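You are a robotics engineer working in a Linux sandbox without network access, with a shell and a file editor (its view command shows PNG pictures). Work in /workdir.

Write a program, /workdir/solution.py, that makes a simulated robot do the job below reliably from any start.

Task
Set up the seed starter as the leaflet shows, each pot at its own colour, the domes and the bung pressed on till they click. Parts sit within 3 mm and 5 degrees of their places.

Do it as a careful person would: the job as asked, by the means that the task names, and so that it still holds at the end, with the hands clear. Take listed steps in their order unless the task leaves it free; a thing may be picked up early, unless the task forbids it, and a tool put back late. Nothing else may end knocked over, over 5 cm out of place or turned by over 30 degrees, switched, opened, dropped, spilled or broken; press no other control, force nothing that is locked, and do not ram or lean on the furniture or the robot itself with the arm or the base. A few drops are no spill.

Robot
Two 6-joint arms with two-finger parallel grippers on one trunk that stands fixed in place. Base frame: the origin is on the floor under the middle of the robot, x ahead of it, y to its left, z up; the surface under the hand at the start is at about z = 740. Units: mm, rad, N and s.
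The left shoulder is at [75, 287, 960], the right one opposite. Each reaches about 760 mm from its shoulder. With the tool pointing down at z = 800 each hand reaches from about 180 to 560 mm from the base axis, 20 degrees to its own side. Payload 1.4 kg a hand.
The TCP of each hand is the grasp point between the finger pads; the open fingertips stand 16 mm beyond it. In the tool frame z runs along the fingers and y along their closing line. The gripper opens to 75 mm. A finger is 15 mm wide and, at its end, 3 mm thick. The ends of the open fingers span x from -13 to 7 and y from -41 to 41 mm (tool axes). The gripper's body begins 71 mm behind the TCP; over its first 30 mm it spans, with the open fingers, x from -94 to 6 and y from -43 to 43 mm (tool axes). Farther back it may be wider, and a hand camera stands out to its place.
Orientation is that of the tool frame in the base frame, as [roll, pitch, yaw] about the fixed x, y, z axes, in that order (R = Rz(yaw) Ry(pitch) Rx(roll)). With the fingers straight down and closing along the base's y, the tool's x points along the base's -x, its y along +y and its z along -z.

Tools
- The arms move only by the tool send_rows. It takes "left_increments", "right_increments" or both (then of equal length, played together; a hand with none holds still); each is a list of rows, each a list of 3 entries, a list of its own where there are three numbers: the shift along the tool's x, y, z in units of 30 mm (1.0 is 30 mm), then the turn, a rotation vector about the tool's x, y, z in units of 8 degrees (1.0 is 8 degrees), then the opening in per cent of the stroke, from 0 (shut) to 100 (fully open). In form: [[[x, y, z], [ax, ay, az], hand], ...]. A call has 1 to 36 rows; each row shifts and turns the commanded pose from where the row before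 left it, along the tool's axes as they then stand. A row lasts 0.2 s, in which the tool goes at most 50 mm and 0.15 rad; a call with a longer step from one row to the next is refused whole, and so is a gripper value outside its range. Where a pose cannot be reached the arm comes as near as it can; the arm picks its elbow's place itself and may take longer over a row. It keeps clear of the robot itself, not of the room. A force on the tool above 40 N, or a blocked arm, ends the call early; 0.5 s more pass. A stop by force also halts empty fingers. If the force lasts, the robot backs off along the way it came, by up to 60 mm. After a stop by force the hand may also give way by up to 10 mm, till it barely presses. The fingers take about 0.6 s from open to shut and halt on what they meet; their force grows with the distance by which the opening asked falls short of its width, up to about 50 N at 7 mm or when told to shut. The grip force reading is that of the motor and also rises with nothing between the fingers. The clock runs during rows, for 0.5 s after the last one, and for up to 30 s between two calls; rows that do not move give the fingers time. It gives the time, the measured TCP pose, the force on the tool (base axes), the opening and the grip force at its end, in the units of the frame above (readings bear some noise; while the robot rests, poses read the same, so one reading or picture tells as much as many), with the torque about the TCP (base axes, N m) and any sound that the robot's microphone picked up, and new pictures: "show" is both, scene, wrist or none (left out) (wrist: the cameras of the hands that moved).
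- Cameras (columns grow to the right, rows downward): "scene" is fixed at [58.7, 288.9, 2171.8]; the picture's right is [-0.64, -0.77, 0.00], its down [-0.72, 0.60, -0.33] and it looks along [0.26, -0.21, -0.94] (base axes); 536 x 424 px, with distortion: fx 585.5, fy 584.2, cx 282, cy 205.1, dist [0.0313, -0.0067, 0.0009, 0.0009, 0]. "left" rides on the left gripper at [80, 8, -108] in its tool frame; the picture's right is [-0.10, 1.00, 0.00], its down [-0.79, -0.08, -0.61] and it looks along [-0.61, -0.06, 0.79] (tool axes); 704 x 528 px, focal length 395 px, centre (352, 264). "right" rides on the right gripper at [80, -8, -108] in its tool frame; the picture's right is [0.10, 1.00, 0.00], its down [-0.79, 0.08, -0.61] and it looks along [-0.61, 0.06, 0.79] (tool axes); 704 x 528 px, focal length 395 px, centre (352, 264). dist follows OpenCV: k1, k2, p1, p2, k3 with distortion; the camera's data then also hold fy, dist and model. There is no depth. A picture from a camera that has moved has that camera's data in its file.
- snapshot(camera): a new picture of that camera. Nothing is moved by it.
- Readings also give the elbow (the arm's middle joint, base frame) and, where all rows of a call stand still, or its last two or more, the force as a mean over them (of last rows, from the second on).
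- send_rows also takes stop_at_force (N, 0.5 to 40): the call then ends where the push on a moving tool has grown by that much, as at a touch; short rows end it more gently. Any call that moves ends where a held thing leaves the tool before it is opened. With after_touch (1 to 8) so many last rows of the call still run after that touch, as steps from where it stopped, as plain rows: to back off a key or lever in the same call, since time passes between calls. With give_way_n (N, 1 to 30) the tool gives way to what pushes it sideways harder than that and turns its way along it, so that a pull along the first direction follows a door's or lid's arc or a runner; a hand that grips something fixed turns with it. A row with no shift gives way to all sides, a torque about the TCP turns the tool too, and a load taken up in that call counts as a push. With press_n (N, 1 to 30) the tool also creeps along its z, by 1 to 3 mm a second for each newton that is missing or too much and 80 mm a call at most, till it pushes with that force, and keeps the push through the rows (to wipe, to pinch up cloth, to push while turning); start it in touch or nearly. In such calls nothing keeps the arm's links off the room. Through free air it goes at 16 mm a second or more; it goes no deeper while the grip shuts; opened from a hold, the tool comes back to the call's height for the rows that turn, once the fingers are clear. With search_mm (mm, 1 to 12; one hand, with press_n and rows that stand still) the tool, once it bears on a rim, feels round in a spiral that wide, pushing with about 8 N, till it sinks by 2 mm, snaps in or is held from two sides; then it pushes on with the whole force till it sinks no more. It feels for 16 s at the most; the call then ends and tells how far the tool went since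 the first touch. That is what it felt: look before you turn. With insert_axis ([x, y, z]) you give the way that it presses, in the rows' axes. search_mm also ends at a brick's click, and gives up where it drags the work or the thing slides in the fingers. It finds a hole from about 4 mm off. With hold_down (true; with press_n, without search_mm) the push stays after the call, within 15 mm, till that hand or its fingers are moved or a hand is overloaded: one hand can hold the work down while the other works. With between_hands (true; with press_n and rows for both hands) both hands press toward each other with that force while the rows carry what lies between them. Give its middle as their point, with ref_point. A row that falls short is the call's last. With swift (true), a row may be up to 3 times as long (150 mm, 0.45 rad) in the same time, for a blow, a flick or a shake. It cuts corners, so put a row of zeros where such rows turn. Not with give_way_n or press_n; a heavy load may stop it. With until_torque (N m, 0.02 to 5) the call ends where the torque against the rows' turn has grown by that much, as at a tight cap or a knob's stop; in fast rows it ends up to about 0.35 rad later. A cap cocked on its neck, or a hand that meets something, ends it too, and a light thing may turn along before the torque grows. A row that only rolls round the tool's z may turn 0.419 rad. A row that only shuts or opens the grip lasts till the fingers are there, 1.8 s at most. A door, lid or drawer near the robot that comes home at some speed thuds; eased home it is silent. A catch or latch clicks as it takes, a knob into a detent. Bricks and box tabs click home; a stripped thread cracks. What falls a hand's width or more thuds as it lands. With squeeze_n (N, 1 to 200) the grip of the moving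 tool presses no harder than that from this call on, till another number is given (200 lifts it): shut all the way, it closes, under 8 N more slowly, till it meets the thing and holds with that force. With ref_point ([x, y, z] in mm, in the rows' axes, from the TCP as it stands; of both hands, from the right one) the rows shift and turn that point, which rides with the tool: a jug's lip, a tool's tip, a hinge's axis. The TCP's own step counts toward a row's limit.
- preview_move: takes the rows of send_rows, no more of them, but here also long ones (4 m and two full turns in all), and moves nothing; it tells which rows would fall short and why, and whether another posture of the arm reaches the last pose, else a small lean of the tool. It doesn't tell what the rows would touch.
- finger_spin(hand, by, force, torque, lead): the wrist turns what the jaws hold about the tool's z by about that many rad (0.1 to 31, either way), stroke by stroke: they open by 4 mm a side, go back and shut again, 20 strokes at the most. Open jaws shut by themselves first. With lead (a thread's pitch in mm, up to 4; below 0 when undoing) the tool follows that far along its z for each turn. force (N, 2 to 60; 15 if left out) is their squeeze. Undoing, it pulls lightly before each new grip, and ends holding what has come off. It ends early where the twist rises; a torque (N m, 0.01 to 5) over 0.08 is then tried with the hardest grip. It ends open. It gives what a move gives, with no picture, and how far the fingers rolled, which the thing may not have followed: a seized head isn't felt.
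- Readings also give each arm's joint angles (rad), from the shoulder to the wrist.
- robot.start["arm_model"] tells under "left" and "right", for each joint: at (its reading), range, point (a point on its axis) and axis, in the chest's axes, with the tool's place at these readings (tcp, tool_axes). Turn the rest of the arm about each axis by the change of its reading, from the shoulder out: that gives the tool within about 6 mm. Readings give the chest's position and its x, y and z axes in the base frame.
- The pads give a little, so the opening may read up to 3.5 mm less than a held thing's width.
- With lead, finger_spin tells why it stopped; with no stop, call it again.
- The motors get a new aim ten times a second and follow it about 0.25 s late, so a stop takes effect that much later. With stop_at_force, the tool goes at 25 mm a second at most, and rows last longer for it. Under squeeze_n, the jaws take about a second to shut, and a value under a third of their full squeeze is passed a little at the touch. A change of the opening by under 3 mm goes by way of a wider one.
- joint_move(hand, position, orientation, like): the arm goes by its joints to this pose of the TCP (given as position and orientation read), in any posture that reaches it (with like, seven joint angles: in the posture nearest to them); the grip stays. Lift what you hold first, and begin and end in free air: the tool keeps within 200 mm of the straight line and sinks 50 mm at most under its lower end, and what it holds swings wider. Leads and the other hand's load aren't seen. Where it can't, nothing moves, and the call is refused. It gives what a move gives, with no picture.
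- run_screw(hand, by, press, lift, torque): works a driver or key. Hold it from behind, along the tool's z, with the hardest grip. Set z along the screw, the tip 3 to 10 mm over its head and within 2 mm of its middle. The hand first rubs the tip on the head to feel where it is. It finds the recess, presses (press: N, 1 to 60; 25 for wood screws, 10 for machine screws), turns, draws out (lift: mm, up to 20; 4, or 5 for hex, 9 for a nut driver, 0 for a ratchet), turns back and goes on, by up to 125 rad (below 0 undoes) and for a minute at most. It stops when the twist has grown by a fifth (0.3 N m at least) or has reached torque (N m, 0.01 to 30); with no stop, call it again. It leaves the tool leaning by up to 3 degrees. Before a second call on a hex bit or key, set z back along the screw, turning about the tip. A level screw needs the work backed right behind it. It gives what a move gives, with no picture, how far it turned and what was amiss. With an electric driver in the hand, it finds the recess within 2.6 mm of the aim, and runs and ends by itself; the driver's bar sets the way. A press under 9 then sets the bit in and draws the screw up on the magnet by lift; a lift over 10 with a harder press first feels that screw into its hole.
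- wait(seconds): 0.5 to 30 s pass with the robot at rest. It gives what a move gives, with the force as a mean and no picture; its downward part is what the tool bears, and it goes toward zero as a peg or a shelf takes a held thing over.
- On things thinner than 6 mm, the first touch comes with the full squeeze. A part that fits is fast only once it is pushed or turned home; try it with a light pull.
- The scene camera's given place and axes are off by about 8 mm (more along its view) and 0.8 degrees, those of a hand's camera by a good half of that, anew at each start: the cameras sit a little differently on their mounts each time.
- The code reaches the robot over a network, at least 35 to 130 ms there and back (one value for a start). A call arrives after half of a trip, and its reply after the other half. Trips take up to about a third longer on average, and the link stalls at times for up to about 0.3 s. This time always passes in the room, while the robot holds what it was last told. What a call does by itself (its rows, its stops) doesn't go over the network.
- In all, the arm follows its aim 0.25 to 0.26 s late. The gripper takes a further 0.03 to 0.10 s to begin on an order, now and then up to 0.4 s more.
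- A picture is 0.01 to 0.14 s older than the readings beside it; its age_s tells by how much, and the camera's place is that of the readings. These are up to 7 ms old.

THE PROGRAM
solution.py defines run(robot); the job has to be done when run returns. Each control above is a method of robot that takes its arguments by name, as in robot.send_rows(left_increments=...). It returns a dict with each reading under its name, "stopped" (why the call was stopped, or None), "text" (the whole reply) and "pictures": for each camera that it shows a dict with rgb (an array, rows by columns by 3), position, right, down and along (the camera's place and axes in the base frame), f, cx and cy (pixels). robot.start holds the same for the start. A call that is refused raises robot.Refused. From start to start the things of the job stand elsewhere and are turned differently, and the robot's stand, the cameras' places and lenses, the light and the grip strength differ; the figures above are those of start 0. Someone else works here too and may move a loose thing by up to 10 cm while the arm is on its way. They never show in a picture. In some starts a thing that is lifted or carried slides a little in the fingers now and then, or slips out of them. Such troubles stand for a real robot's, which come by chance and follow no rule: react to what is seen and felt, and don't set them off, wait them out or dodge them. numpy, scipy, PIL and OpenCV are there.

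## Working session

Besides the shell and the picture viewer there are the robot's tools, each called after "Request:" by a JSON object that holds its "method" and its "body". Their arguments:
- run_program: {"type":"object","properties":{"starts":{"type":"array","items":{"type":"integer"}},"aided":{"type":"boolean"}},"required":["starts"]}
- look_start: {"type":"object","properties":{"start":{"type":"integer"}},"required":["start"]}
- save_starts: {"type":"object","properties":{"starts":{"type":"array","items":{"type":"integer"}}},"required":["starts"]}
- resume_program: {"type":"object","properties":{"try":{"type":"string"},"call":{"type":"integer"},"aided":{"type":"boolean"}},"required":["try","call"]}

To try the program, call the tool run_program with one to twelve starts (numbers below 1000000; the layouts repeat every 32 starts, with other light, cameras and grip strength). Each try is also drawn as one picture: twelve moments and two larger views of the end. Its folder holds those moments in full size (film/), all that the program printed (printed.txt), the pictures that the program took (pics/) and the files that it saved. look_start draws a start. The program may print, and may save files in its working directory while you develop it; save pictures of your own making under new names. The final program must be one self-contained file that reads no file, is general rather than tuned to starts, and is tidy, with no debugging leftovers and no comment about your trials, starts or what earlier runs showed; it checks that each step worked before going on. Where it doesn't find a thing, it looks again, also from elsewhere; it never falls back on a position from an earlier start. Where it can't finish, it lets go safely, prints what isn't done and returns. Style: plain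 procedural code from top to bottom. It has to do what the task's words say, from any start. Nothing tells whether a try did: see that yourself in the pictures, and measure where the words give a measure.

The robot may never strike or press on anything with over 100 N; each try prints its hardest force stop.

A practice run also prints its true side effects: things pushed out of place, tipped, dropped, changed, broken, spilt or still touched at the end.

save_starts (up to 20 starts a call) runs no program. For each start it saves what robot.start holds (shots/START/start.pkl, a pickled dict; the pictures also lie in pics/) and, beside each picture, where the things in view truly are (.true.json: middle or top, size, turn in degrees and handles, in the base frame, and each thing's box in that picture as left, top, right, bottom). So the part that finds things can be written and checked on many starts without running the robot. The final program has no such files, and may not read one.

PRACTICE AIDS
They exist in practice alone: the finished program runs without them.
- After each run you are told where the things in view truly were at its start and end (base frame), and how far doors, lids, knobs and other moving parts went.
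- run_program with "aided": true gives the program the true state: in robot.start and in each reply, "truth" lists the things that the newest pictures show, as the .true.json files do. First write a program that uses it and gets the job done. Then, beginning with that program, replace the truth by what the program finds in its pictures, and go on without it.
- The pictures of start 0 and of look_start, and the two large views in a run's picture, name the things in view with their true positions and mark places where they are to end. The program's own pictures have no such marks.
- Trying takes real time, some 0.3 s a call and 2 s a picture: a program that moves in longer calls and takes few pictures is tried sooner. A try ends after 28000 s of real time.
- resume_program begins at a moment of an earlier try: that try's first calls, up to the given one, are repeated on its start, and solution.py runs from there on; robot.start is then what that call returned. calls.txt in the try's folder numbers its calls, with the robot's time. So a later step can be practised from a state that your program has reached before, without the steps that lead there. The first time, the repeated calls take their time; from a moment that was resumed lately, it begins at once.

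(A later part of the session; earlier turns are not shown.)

View /workdir/dev/scenes0.png

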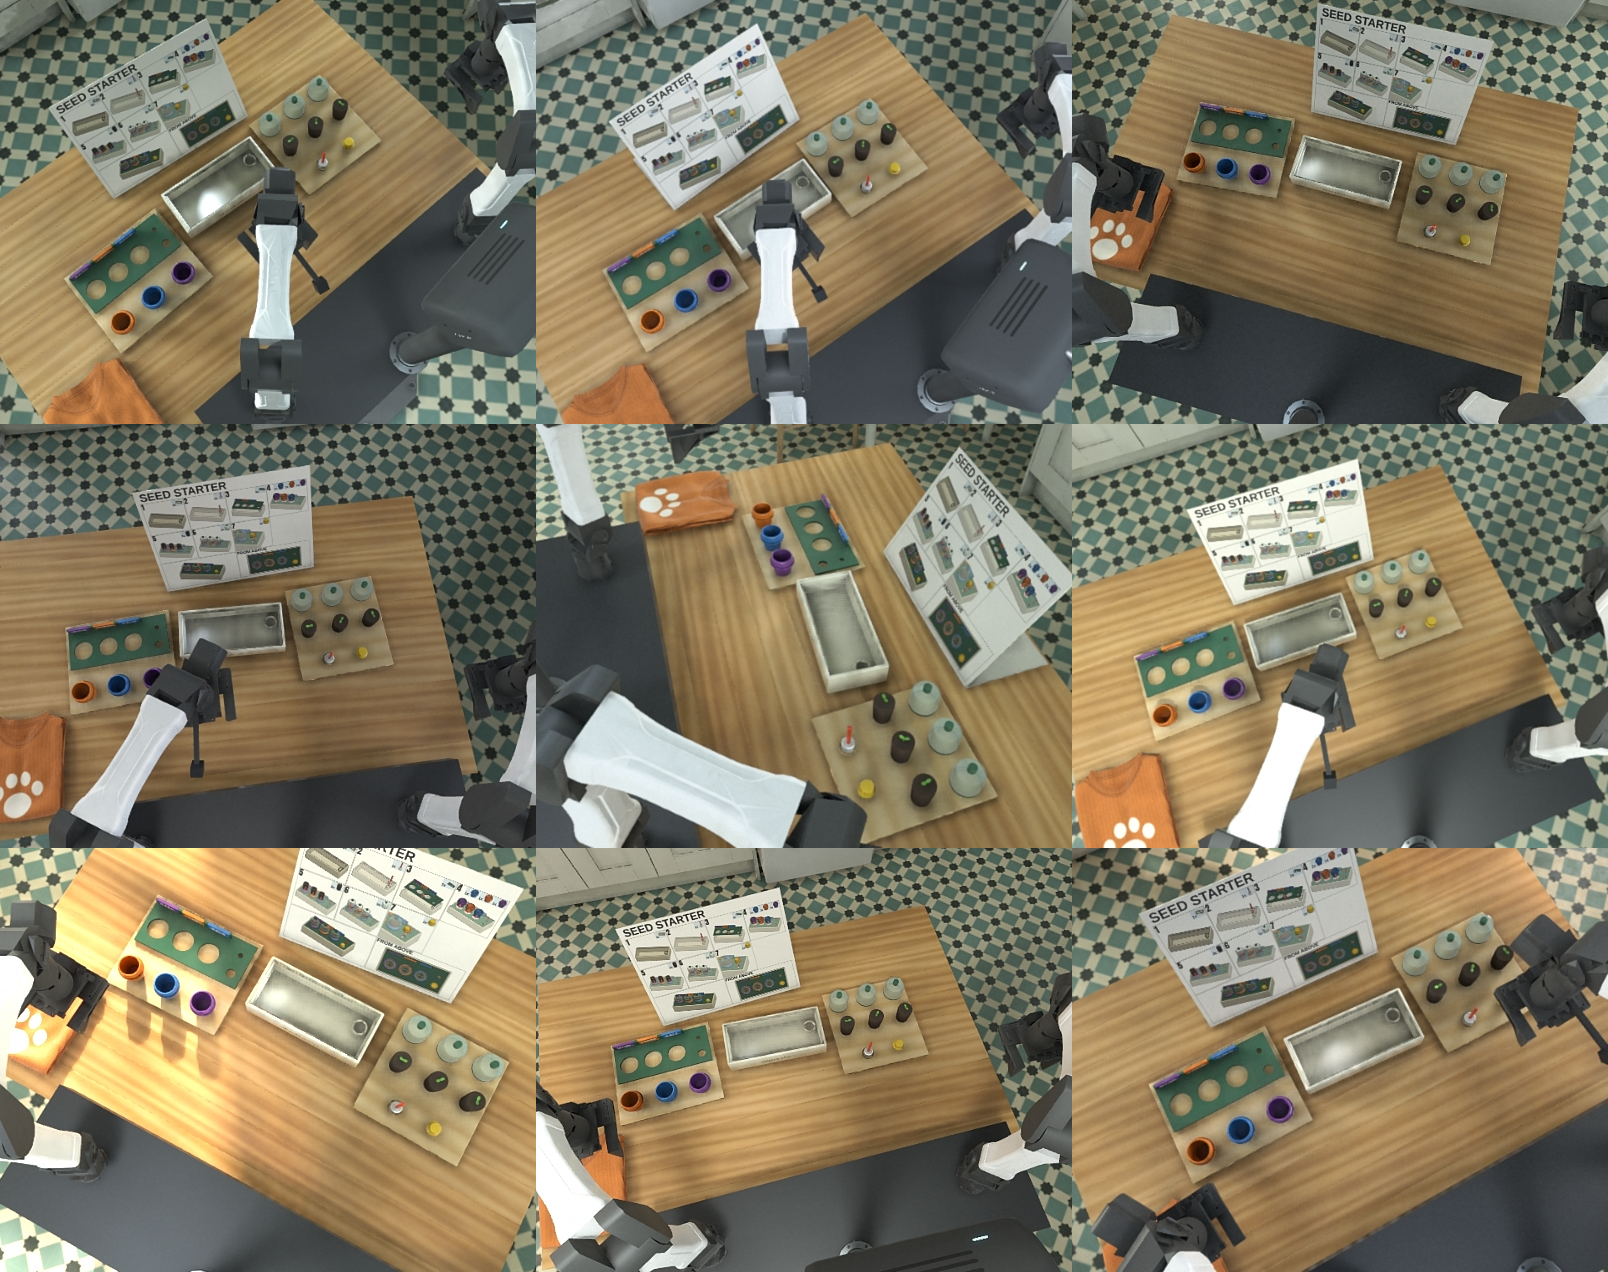

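View /workdir/dev/scenes1.png

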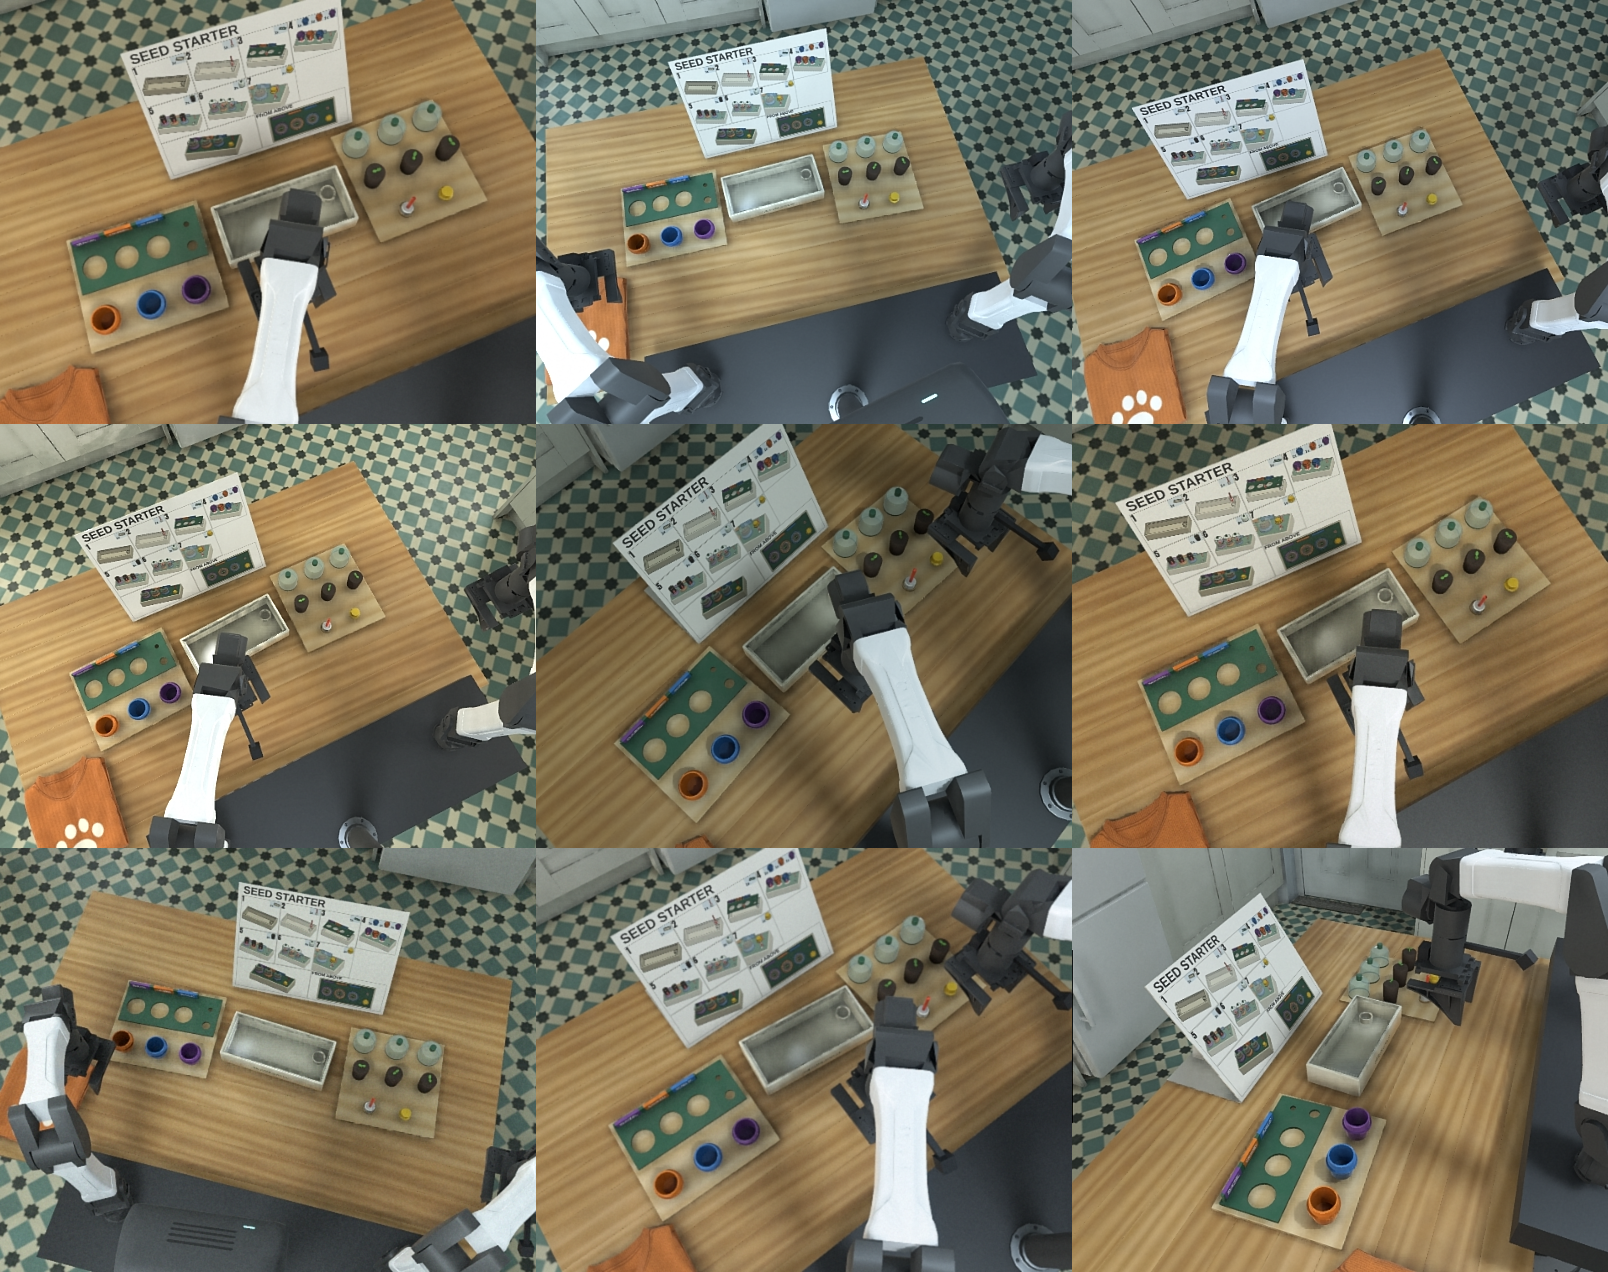

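View /workdir/dev/scenes2.png

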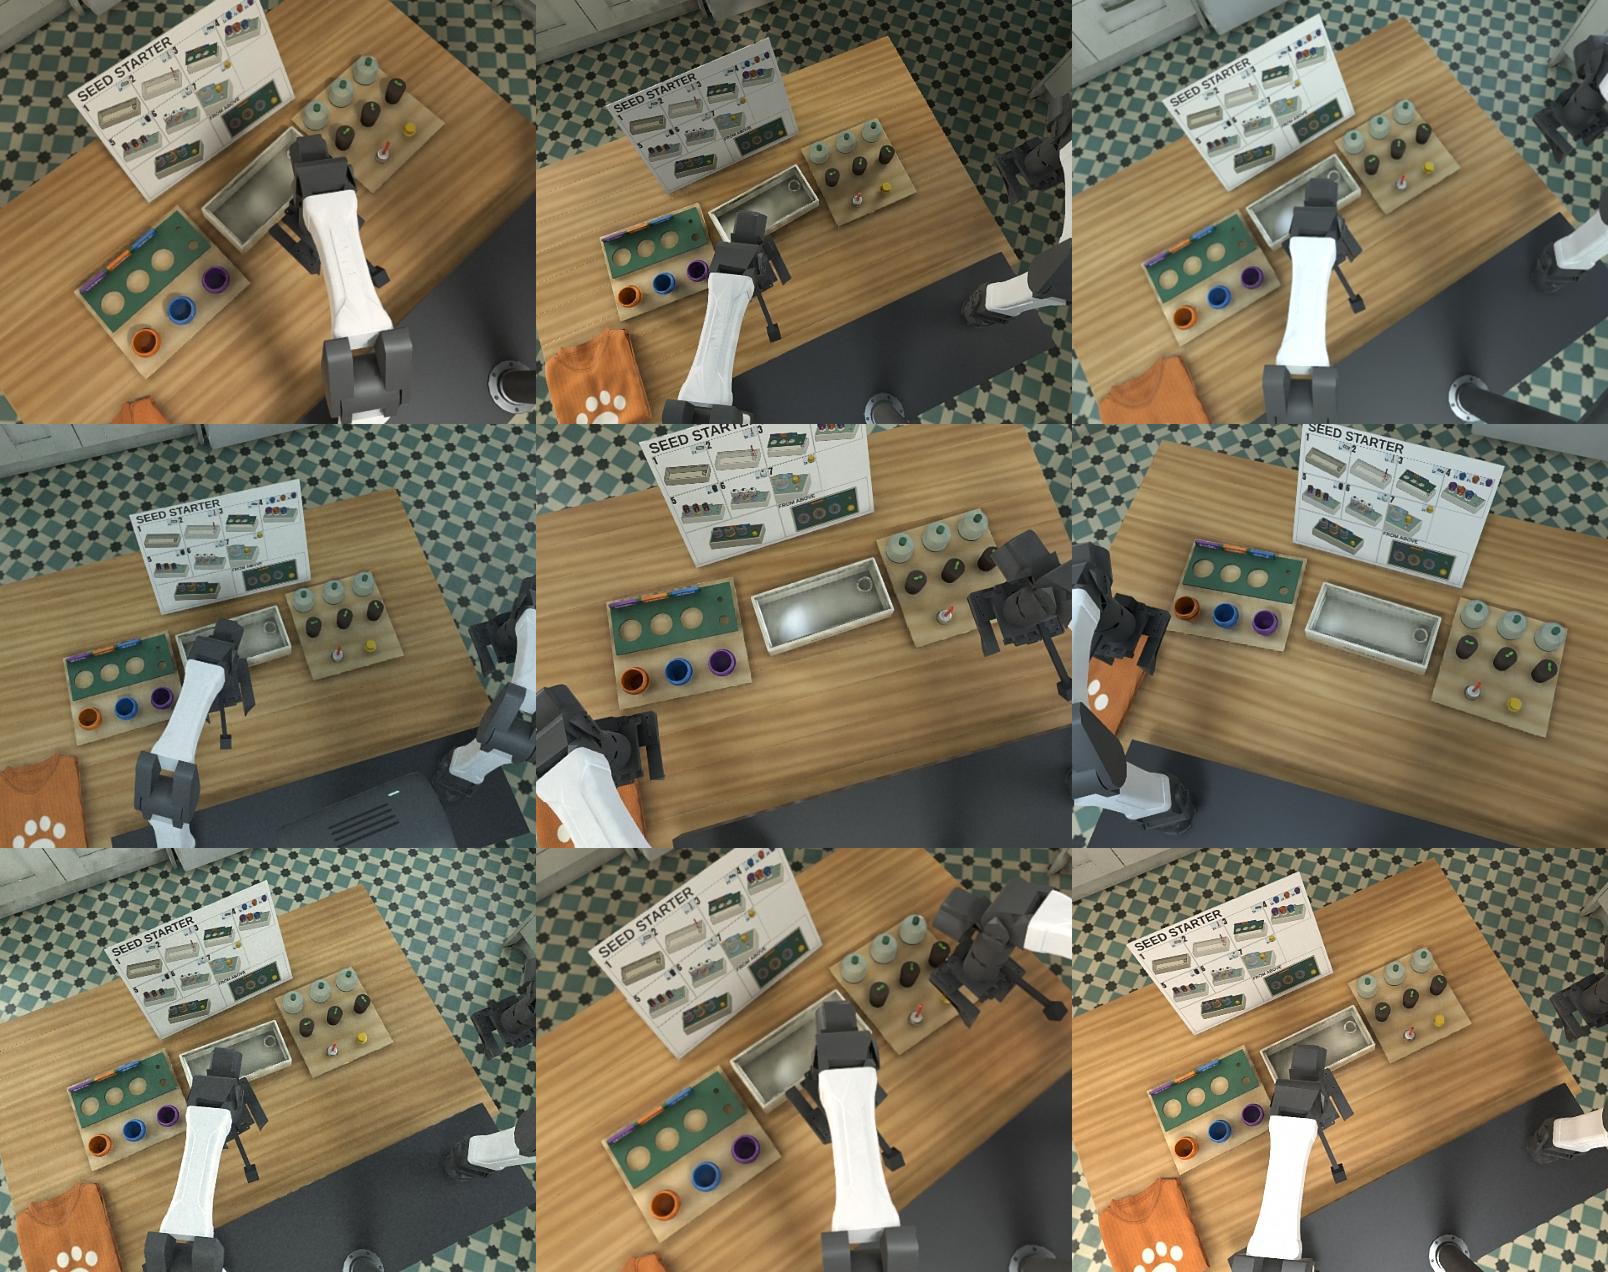

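```bash
cd /workdir; cat > dev/lib0.py <<'E'
import numpy as np, pickle, cv2
from scipy.spatial.transform import Rotation as Rot
DOWN=np.diag([-1.,1.,-1.])
def rot(axis,deg): return Rot.from_euler(axis,deg,degrees=True).as_matrix()
LOG=[]
class S: pass
def pose(r,h): return np.array(r[h+'_position'],float), Rot.from_euler('xyz',r[h+'_orientation']).as_matrix()
def rows_to(p0,R0,p1,R1,g,step=30.,astep=0.12,n=None):
    rv=Rot.from_matrix(R0.T@R1).as_rotvec()
    if n is None: n=max(1,int(np.ceil(max(np.linalg.norm(p1-p0)/step,np.linalg.norm(rv)/astep))))
    rows=[];R=R0
    for i in range(n):
        rows.append([(R.T@(p1-p0)/n/30).tolist(),(np.degrees(rv/n)/8).tolist(),g])
        R=R@Rot.from_rotvec(rv/n).as_matrix()
    return rows
def init(robot):
    S.robot=robot; S.r=robot.start
    S.cmd={h:pose(robot.start,h) for h in ('left','right')}
    S.g={'left':100,'right':100}
def go(h,p,R=None,g=None,show='wrist',step=30.,hold=0,tag='',**kw):
    p=np.array(p,float); p0,R0=S.cmd[h]
    if R is None: R=R0
    if g is not None: S.g[h]=g
    rows=rows_to(p0,R0,p,R,S.g[h],step)+[[[0,0,0],[0,0,0],S.g[h]]]*hold
    if show: kw['show']=show
    r=S.robot.send_rows(**{h+'_increments':rows},**kw)
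    S.r=r; S.cmd[h]=(p,R)
    pm,Rm=pose(r,h)
    print(tag,h,'t',r['time_s'],'cmd',p.round(1),'err',(pm-p).round(1),'rerr',np.degrees(Rot.from_matrix(Rm@R.T).as_rotvec()).round(1),'F',r[h+'_force'],'open',r[h+'_opening'],r[h+'_grip_force'],r['stopped'])
    LOG.append(dict(tag=tag,h=h,cmd=(p,R),r={k:v for k,v in r.items() if k not in('left','right','scene')}))
    return r
def dump(): pickle.dump(LOG,open('log.pkl','wb'))
E
cat dev/lib0.py > solution.py; cat >> solution.py <<'E'
def run(robot):
    init(robot)
    print(dir(robot))
    print(robot.start.get('truth'))
    r=go('left',[300,60,1000],rot('y',-45)@DOWN,tag='leaflet far')
    print(r['text']); print(r.keys())
    go('left',[500,60,980],rot('y',-45)@DOWN,tag='leaflet')
    go('left',[600,160,960],rot('y',-50)@DOWN,tag='leaflet')
    go('left',[600,60,960],rot('y',-50)@DOWN,tag='leaflet')
    go('left',[620,0,940],rot('y',-50)@DOWN,tag='leaflet')
    go('left',[620,140,900],rot('y',-40)@DOWN,tag='leaflet')
    go('left',[620,0,900],rot('y',-40)@DOWN,tag='leaflet')
    go('left',[560,60,920],rot('y',-20)@DOWN,tag='trough')
    go('left',[520,60,900],DOWN,tag='trough')
    go('left',[560,360,920],rot('y',-20)@DOWN,tag='deck')
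    go('left',[540,360,850],DOWN,tag='deck')
    go('left',[440,360,850],DOWN,tag='pots')
    go('left',[370,360,810],rot('y',-40)@DOWN,tag='pots')
    go('left',[300,400,950],DOWN,tag='home')
    go('right',[450,-230,950],DOWN,tag='parts')
    go('right',[560,-230,900],rot('y',-10)@DOWN,tag='parts')
    go('right',[630,-230,880],rot('y',-20)@DOWN,tag='parts')
    go('right',[450,-230,880],DOWN,tag='parts')
    go('right',[400,-230,860],rot('y',-30)@DOWN,tag='parts')
    go('right',[400,-230,810],rot('y',-50)@DOWN,tag='parts')
    go('right',[400,-230,900],rot('y',-30)@DOWN,tag='parts')
    go('right',[560,-40,900],rot('y',-10)@DOWN,tag='trough')
    r=go('right',[560,-40,850],DOWN,tag='trough')
    print(r.get('truth'))
    dump()
E
```

```text
(no output)
```

Request:
{"method": "run_program", "body": {"starts": [0], "aided": true}}

```text
start 0: the program ran to its end; ended at 37 s after 23 calls; force stops 1, the hardest at 40 N; side effects: none; picture: runs/004_start0/film.png
truly, at the start (base frame, mm): seed starter trough middle [559.0, 57.0, 768.0], turned -94.0 degrees; water level float middle [440.0, -189.0, 787.0], turned -92.0 degrees; seed starter deck middle [561.0, 360.0, 762.0], turned -89.0 degrees; purple starter pot middle [438.0, 268.0, 772.0], turned -89.0 degrees; compost block middle [526.0, -151.0, 782.0], turned -92.0 degrees; orange starter pot middle [436.0, 448.0, 772.0], turned -89.0 degrees; compost block middle [524.0, -236.0, 782.0], turned -42.0 degrees; blue starter pot middle [437.0, 358.0, 772.0], turned -89.0 degrees; compost block middle [521.0, -321.0, 782.0], turned 8.0 degrees; seedling dome middle [614.0, -154.0, 780.0], turned -92.0 degrees; seedling dome middle [612.0, -239.0, 780.0], turned -92.0 degrees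; seedling dome middle [609.0, -324.0, 780.0], turned -92.0 degrees; filler bung middle [438.0, -279.0, 761.0], turned -92.0 degrees
truly, at the end (base frame, mm): seed starter trough middle [559.0, 57.0, 768.0], turned -94.0 degrees; water level float middle [440.0, -189.0, 787.0], turned -92.0 degrees; seed starter deck middle [561.0, 360.0, 762.0], turned -89.0 degrees; purple starter pot middle [438.0, 268.0, 772.0], turned -89.0 degrees; compost block middle [526.0, -151.0, 782.0], turned -92.0 degrees; orange starter pot middle [436.0, 448.0, 772.0], turned -89.0 degrees; compost block middle [524.0, -236.0, 782.0], turned -42.0 degrees; blue starter pot middle [437.0, 358.0, 772.0], turned -89.0 degrees; compost block middle [521.0, -321.0, 782.0], turned 8.0 degrees; seedling dome middle [614.0, -154.0, 780.0], turned -92.0 degrees; seedling dome middle [612.0, -239.0, 780.0], turned -92.0 degrees; seedling dome middle [609.0, -324.0, 780.0], turned -92.0 degrees; filler bung middle [438.0, -279.0, 761.0], turned -92.0 degrees; seed pot board middle [509.0, 359.0, 744.0], turned -89.0 degrees; seed dome board middle [524.0, -236.0, 747.0], turned -92.0 degrees; orange t-shirt middle [271.0, 611.0, 751.0], its own corners (two of the hem, then the upper outer ends) [[390.0, 635.0, 753.0], [388.0, 570.0, 749.0], [302.0, 541.0, 749.0], [303.0, 684.0, 751.0]], the middle of its top edge [396.0, 614.0, 748.0], 27% lying open
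gh', 'centre': [559.0, 57.0, 768.0], 'size': [276.0, 126.0, 56.0], 'yaw': -94.0, 'tilt': 0, 'foot_top_z': [740.0, 796.0]}, {'name': 'water level float', 'centre': [440.0, -189.0, 787.0], 'size': [25.0, 25.0, 78.0], 'yaw': -92.0, 'tilt': 0, 'foot_top_z': [748.0, 826.0]}, {'name': 'seed starter deck', 'centre': [561.0, 360.0, 762.0], 'size': [262.0, 112.0, 28.0], 'yaw': -89.0, 'tilt': 0, 'foot_top_z': [748.0, 776.0]}, {'name': 'purple starter pot', 'centre': [438.0, 268.0, 772.0], 'size': [57.0, 57.0, 48.0], 'yaw': -89.0, 'tilt': 0, 'foot_top_z': [748.0, 796.0]}, {'name': 'compost block', 'centre': [526.0, -151.0, 782.0], 'size': [41.0, 41.0, 68.0], 'yaw': -92.0, 'tilt': 0, 'foot_top_z': [748.0, 816.0]}, {'name': 'orange starter pot', 'centre': [436.0, 448.0, 772.0], 'size': [57.0, 57.0, 48.0], 'yaw': -89.0, 'tilt': 0, 'foot_top_z': [748.0, 796.0]}, {'name': 'compost block', 'centre': [524.0, -236.0, 782.0], 'size': [41.0, 41.0, 68.0], 'yaw': -42.0, 'tilt': 0, 'foot_top_z': [748.0, 816.0]}, {'name': 'blue starter pot', 'centre': [437.0, 358.0, 772.0], 'size': [57.0, 57.0, 48.0], 'yaw': -89.0, 'tilt': 0, 'foot_top_z': [748.0, 796.0]}, {'name': 'compost block', 'centre': [521.0, -321.0, 782.0], 'size': [41.0, 41.0, 68.0], 'yaw': 8.0, 'tilt': 0, 'foot_top_z': [748.0, 816.0]}, {'name': 'seedling dome', 'centre': [614.0, -154.0, 780.0], 'size': [56.0, 56.0, 64.0], 'yaw': -92.0, 'tilt': 0, 'foot_top_z': [748.0, 812.0]}, {'name': 'seedling dome', 'centre': [612.0, -239.0, 780.0], 'size': [56.0, 56.0, 64.0], 'yaw': -92.0, 'tilt': 0, 'foot_top_z': [748.0, 812.0]}, {'name': 'seedling dome', 'centre': [609.0, -324.0, 780.0], 'size': [56.0, 56.0, 64.0], 'yaw': -92.0, 'tilt': 0, 'foot_top_z': [748.0, 812.0]}, {'name': 'filler bung', 'centre': [438.0, -279.0, 761.0], 'size': [31.0, 31.0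, 26.0], 'yaw': -92.0, 'tilt': 0, 'foot_top_z': [748.0, 774.0]}, {'name': 'seed pot board', 'centre': [509.0, 359.0, 744.0], 'size': [280.0, 240.0, 8.0], 'yaw': -89.0, 'tilt': 0, 'foot_top_z': [740.0, 748.0]}, {'name': 'seed dome board', 'centre': [524.0, -236.0, 747.0], 'size': [250.0, 260.0, 14.0], 'yaw': -92.0, 'tilt': 0, 'foot_top_z': [740.0, 754.0]}, {'name': 'orange t-shirt', 'centre': [271.0, 611.0, 751.0], 'corners': [[159.0, 513.0, 750.0], [383.0, 506.0, 749.0], [383.0, 712.0, 747.0], [161.0, 705.0, 754.0]], 'top_z': 772.0, 'own_corners': [[390.0, 635.0, 753.0], [388.0, 570.0, 749.0], [302.0, 541.0, 749.0], [303.0, 684.0, 751.0]], 'lies_open': 0.27, 'neck': [396.0, 614.0, 748.0]}]
```

```bash
cd /workdir/runs/004_start0; ls . pics | head -80; cut -c1-220 printed.txt; cat calls.txt | cut -c1-200 | head
```

```text
.:
calls.txt
film
film.png
log.pkl
pics
printed.txt
solution.py

pics:
000_left.json
000_left.png
000_right.json
000_right.png
000_scene.json
000_scene.png
001_left.json
001_left.png
002_left.json
002_left.png
003_left.json
003_left.png
005_left.json
005_left.png
006_left.json
006_left.png
007_left.json
007_left.png
008_left.json
008_left.png
010_left.json
010_left.png
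011_left.json
011_left.png
012_left.json
012_left.png
013_left.json
013_left.png
015_left.json
015_left.png
016_left.json
016_left.png
017_left.json
017_left.png
019_right.json
019_right.png
020_right.json
020_right.png
021_right.json
021_right.png
023_right.json
023_right.png
024_right.json
024_right.png
025_right.json
025_right.png
026_right.json
026_right.png
028_right.json
028_right.png
029_right.json
029_right.png
['Refused', '__class__', '__delattr__', '__dict__', '__dir__', '__doc__', '__eq__', '__firstlineno__', '__format__', '__ge__', '__getattr__', '__getattribute__', '__getstate__', '__gt__', '__hash__', '__init__', '__init_
[{'name': 'seed starter trough', 'centre': [559.0, 57.0, 768.0], 'size': [276.0, 126.0, 56.0], 'yaw': -94.0, 'tilt': 0, 'foot_top_z': [740.0, 796.0]}, {'name': 'water level float', 'centre': [440.0, -189.0, 787.0], 'size
leaflet far left t 2.0 cmd [ 300.   60. 1000.] err [-0.3  0.1 -2.3] rerr [ 0.7  1.  -0.2] F [1.3, -1.6, 0.3] open 75.2 0.1 None
time_s: 2.0
left_position: [299.7, 60.1, 997.7]
left_orientation: [3.124, 0.768, 3.126]
left_force: [1.3, -1.6, 0.3]
left_wrist_torque: [0.04, 0.06, -0.06]
left_opening: 75.2
left_grip_force: 0.1
left_joint angles: [0.997, -0.072, 0.0, 1.92, 0.815, 2.199, 0.831]
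left_elbow: [61.0, 299.0, 1223.1]
right_position: [247.5, -479.9, 1025.1]
right_orientation: [-3.133, 0.007, 3.136]
right_force: [-0.4, 0.4, -0.1]
right_wrist_torque: [0.0, -0.01, -0.01]
right_opening: 75.2
right_grip_force: 0.2
right_joint angles: [-0.66, 0.084, 0.0, 1.559, 1.489, 1.574, -0.654]
right_elbow: [93.0, -325.9, 1222.9]
left joints allow a turn about the tool's z of: [3.142, -1.222]
chest position: [-0.0, -0.0, 960.0]
chest axes: [[1.0, 0.0, 0.0], [0.0, 1.0, 0.0], [0.0, 0.0, 1.0]]
dict_keys(['stopped', 'text', 'time_s', 'left_position', 'left_orientation', 'left_force', 'left_wrist_torque', 'left_opening', 'left_grip_force', 'left_joint angles', 'left_elbow', 'right_position', 'right_orientation',
leaflet left t 4.0 cmd [500.  60. 980.] err [-6.4  4.9 -0.7] rerr [0.4 0.2 0.5] F [-4.6, 3.0, -2.7] open 75.2 0.1 None
leaflet left t 5.6 cmd [600. 160. 960.] err [-5.5  2.9  1.3] rerr [0.3 0.6 0.5] F [-4.0, 0.1, -0.5] open 75.2 0.0 None
leaflet left t 7.0 cmd [600.  60. 960.] err [-0.7  1.7  5.4] rerr [-0.4 -0.3 -0.5] F [-7.3, 4.1, -2.6] open 75.2 0.0 None
leaflet left t 8.2 cmd [620.   0. 940.] err [0.3 1.7 7.8] rerr [-0.5 -0.4 -0.3] F [-7.6, 4.4, -2.3] open 75.2 0.1 None
leaflet left t 9.8 cmd [620. 140. 900.] err [ -0.4   0.  -11.2] rerr [0.6 0.7 0.5] F [7.2, -2.6, -0.1] open 75.2 0.1 None
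leaflet left t 11.7 cmd [620.   0. 900.] err [ -6.2  32.1 -15.8] rerr [ 0.9  2.3 -0.7] F [0.8, -0.3, 0.4] open 75.2 0.2 None
trough left t 12.7 cmd [560.  60. 920.] err [ 23.2   3.6 -18.6] rerr [ 0.9 -8.9 -0.4] F [-3.0, 0.6, 0.3] open 75.2 0.0 None
trough left t 13.5 cmd [520.  60. 900.] err [61.8  3.9  8.5] rerr [  0.4 -28.9  -0.3] F [-2.2, 0.6, -0.1] open 75.2 0.0 None
deck left t 16.3 cmd [560. 360. 920.] err [38.4  3.6  0. ] rerr [ -0.3 -25.    0.7] F [1.2, -0.1, -2.2] open 75.2 0.0 None
deck left t 17.5 cmd [540. 360. 850.] err [85.4  5.  30. ] rerr [ -0.4 -29.4   0.4] F [0.4, 0.3, 1.2] open 75.2 0.0 None
pots left t 18.9 cmd [440. 360. 850.] err [ 96.    1.8 -32.8] rerr [ -0.4 -27.1   0.3] F [5.4, 0.7, -0.6] open 75.2 0.0 None
pots left t 20.8 cmd [370. 360. 810.] err [134.7   4.9 -37.6] rerr [  0.6 -23.3   0.2] F [-1.9, -1.4, 2.8] open 75.2 0.0 stopped in row 6 (left hand): the force on the tool passed its limit at 40 N (the readings are from
home left t 22.6 cmd [300. 400. 950.] err [ 82.1  -0.4 -83.8] rerr [ -0.4 -22.1   0.2] F [2.0, 0.5, -2.0] open 75.2 0.0 None
parts right t 25.6 cmd [ 450. -230.  950.] err [-0.6  1.1  2.7] rerr [ 0.4 -0.7  0.4] F [-6.7, -1.9, -2.8] open 75.2 0.1 None
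parts right t 27.2 cmd [ 560. -230.  900.] err [-6.   4.2  4.9] rerr [ 0.6 -0.2 -0.2] F [-3.1, -0.5, -0.2] open 75.2 0.0 None
parts right t 28.0 cmd [ 630. -230.  880.] err [-67.3   3.2  25.5] rerr [ 0.7  7.9 -0. ] F [-1.4, 0.4, 0.9] open 75.2 0.1 None
parts right t 29.8 cmd [ 450. -230.  880.] err [-60.3  -1.5  40.2] rerr [-0.6  8.7  0.4] F [6.1, -0.5, -0.1] open 75.2 0.2 None
parts right t 31.4 cmd [ 400. -230.  860.] err [-66.3  -0.4  51.1] rerr [0.1 9.1 0.4] F [3.6, -0.5, 1.1] open 75.2 0.1 None
parts right t 32.6 cmd [ 400. -230.  810.] err [-73.    0.4  53.4] rerr [0.  9.2 0.3] F [1.1, -0.5, 1.5] open 75.2 0.1 None
parts right t 33.8 cmd [ 400. -230.  900.] err [-61.6  -0.7  50.2] rerr [ 0.   8.2 -0.3] F [-2.9, -0.7, -1.4] open 75.2 0.1 None
trough right t 36.0 cmd [560. -40. 900.] err [-90.1 -38.6  36.4] rerr [0.1 3.5 0.3] F [2.1, -0.2, 0.1] open 75.2 0.0 None
trough right t 37.0 cmd [560. -40. 850.] err [-93.5 -38.3  74. ] rerr [ 0.1 -4.2  0.3] F [2.2, 1.9, 0.9] open 75.2 0.0 None
[{'name': 'seed starter trough', 'centre': [559.0, 57.0, 768.0], 'size': [276.0, 126.0, 56.0], 'yaw': -94.0, 'tilt': 0, 'foot_top_z': [740.0, 796.0]}, {'name': 'water level float', 'centre': [440.0, -189.0, 787.0], 'size
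1 2.0 s send_rows
2 4.0 s send_rows
3 5.6 s send_rows
4 7.0 s send_rows
5 8.2 s send_rows
6 9.8 s send_rows
7 11.7 s send_rows
8 12.7 s send_rows
9 13.5 s send_rows
10 16.3 s send_rows
```

View /workdir/runs/004_start0/film.png

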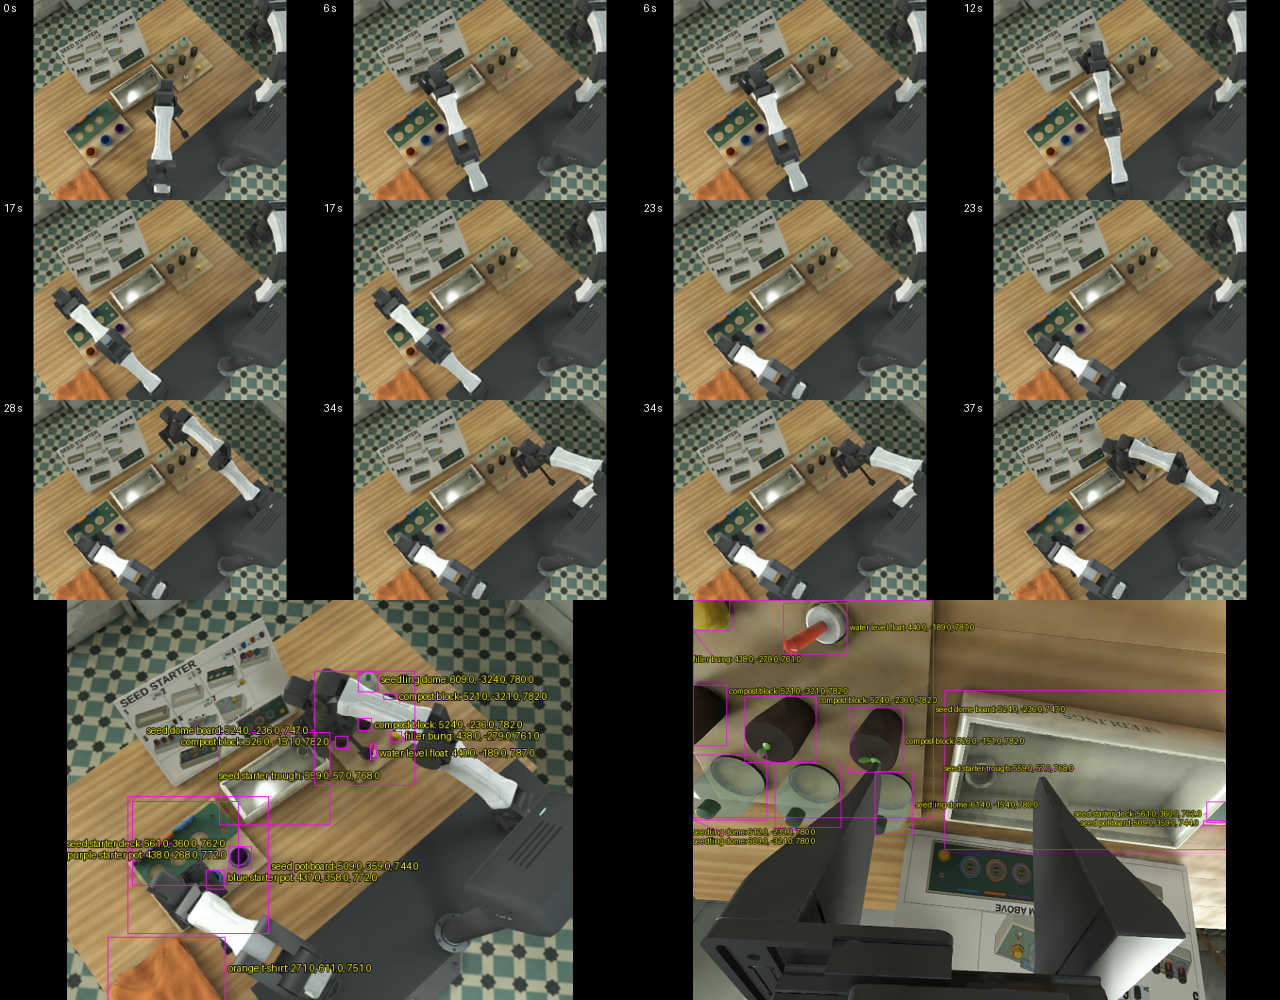

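```bash
cd /workdir; cat > dev/mos.py <<'E'
import sys, cv2, numpy as np
# mos.py out cols scale rot files...
out,cols,sc,ro=sys.argv[1],int(sys.argv[2]),float(sys.argv[3]),int(sys.argv[4])
ims=[]
for f in sys.argv[5:]:
    im=cv2.imread(f)
    if ro and 'scene' not in f: im=im[::-1,::-1].copy()
    im=cv2.resize(im,(int(704*sc),int(528*sc)),interpolation=cv2.INTER_CUBIC if sc>1 else cv2.INTER_AREA)
    cv2.putText(im,f.split('/')[-1][:-4],(4,14),0,0.5,(0,255,255),1)
    ims.append(im)
while len(ims)%cols: ims.append(ims[0]*0)
cv2.imwrite(out,np.vstack([np.hstack(ims[i:i+cols]) for i in range(0,len(ims),cols)]))
E
P=runs/004_start0/pics; python3 dev/mos.py dev/m.png 2 1.2 1 $P/002_left.png $P/003_left.png $P/005_left.png $P/006_left.png
```

```text
(no output)
```

View /workdir/dev/m.png

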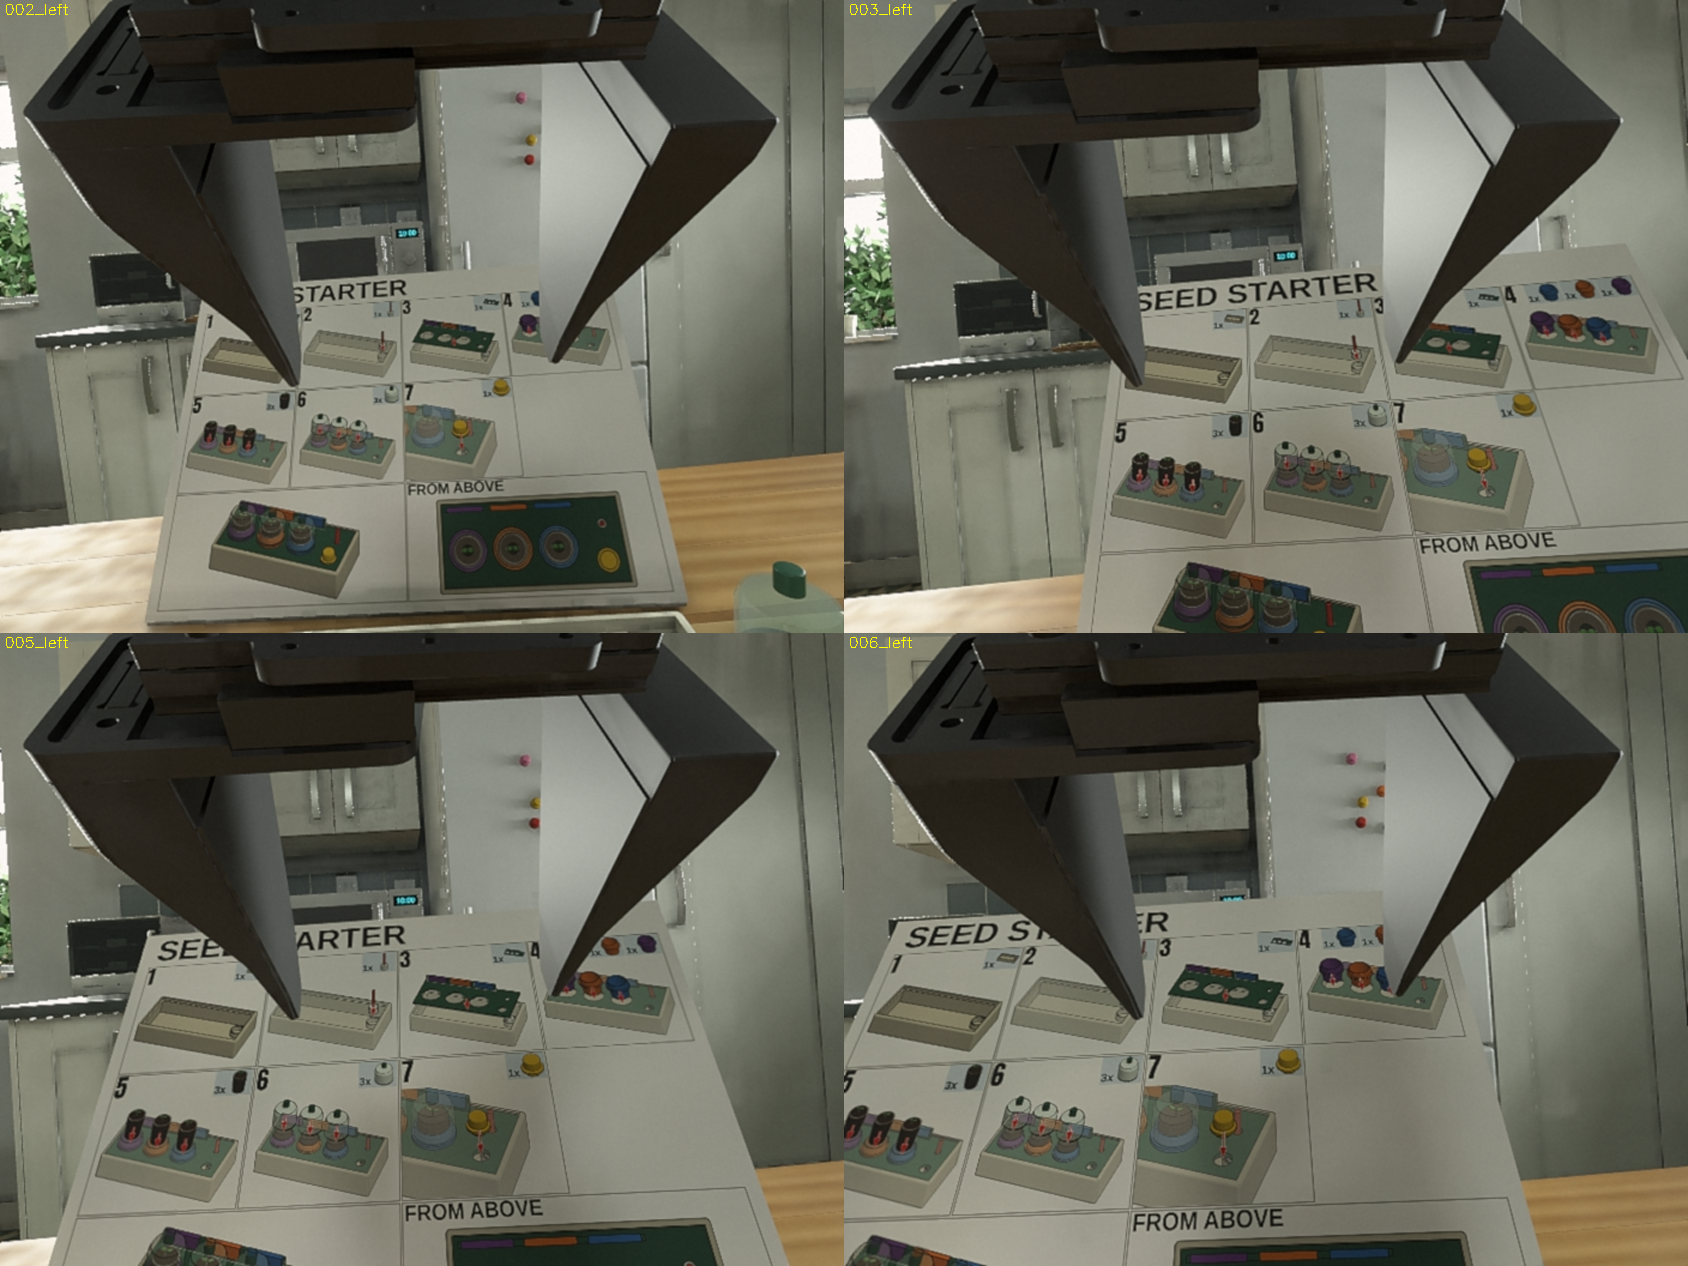

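```bash
cd /workdir; P=runs/004_start0/pics; python3 dev/mos.py dev/m.png 2 1.2 1 $P/011_left.png $P/012_left.png $P/013_left.png $P/015_left.png;  python3 dev/mos.py dev/m2.png 2 1.2 1 $P/019_right.png $P/020_right.png $P/025_right.png $P/029_right.png
```

```text
(no output)
```

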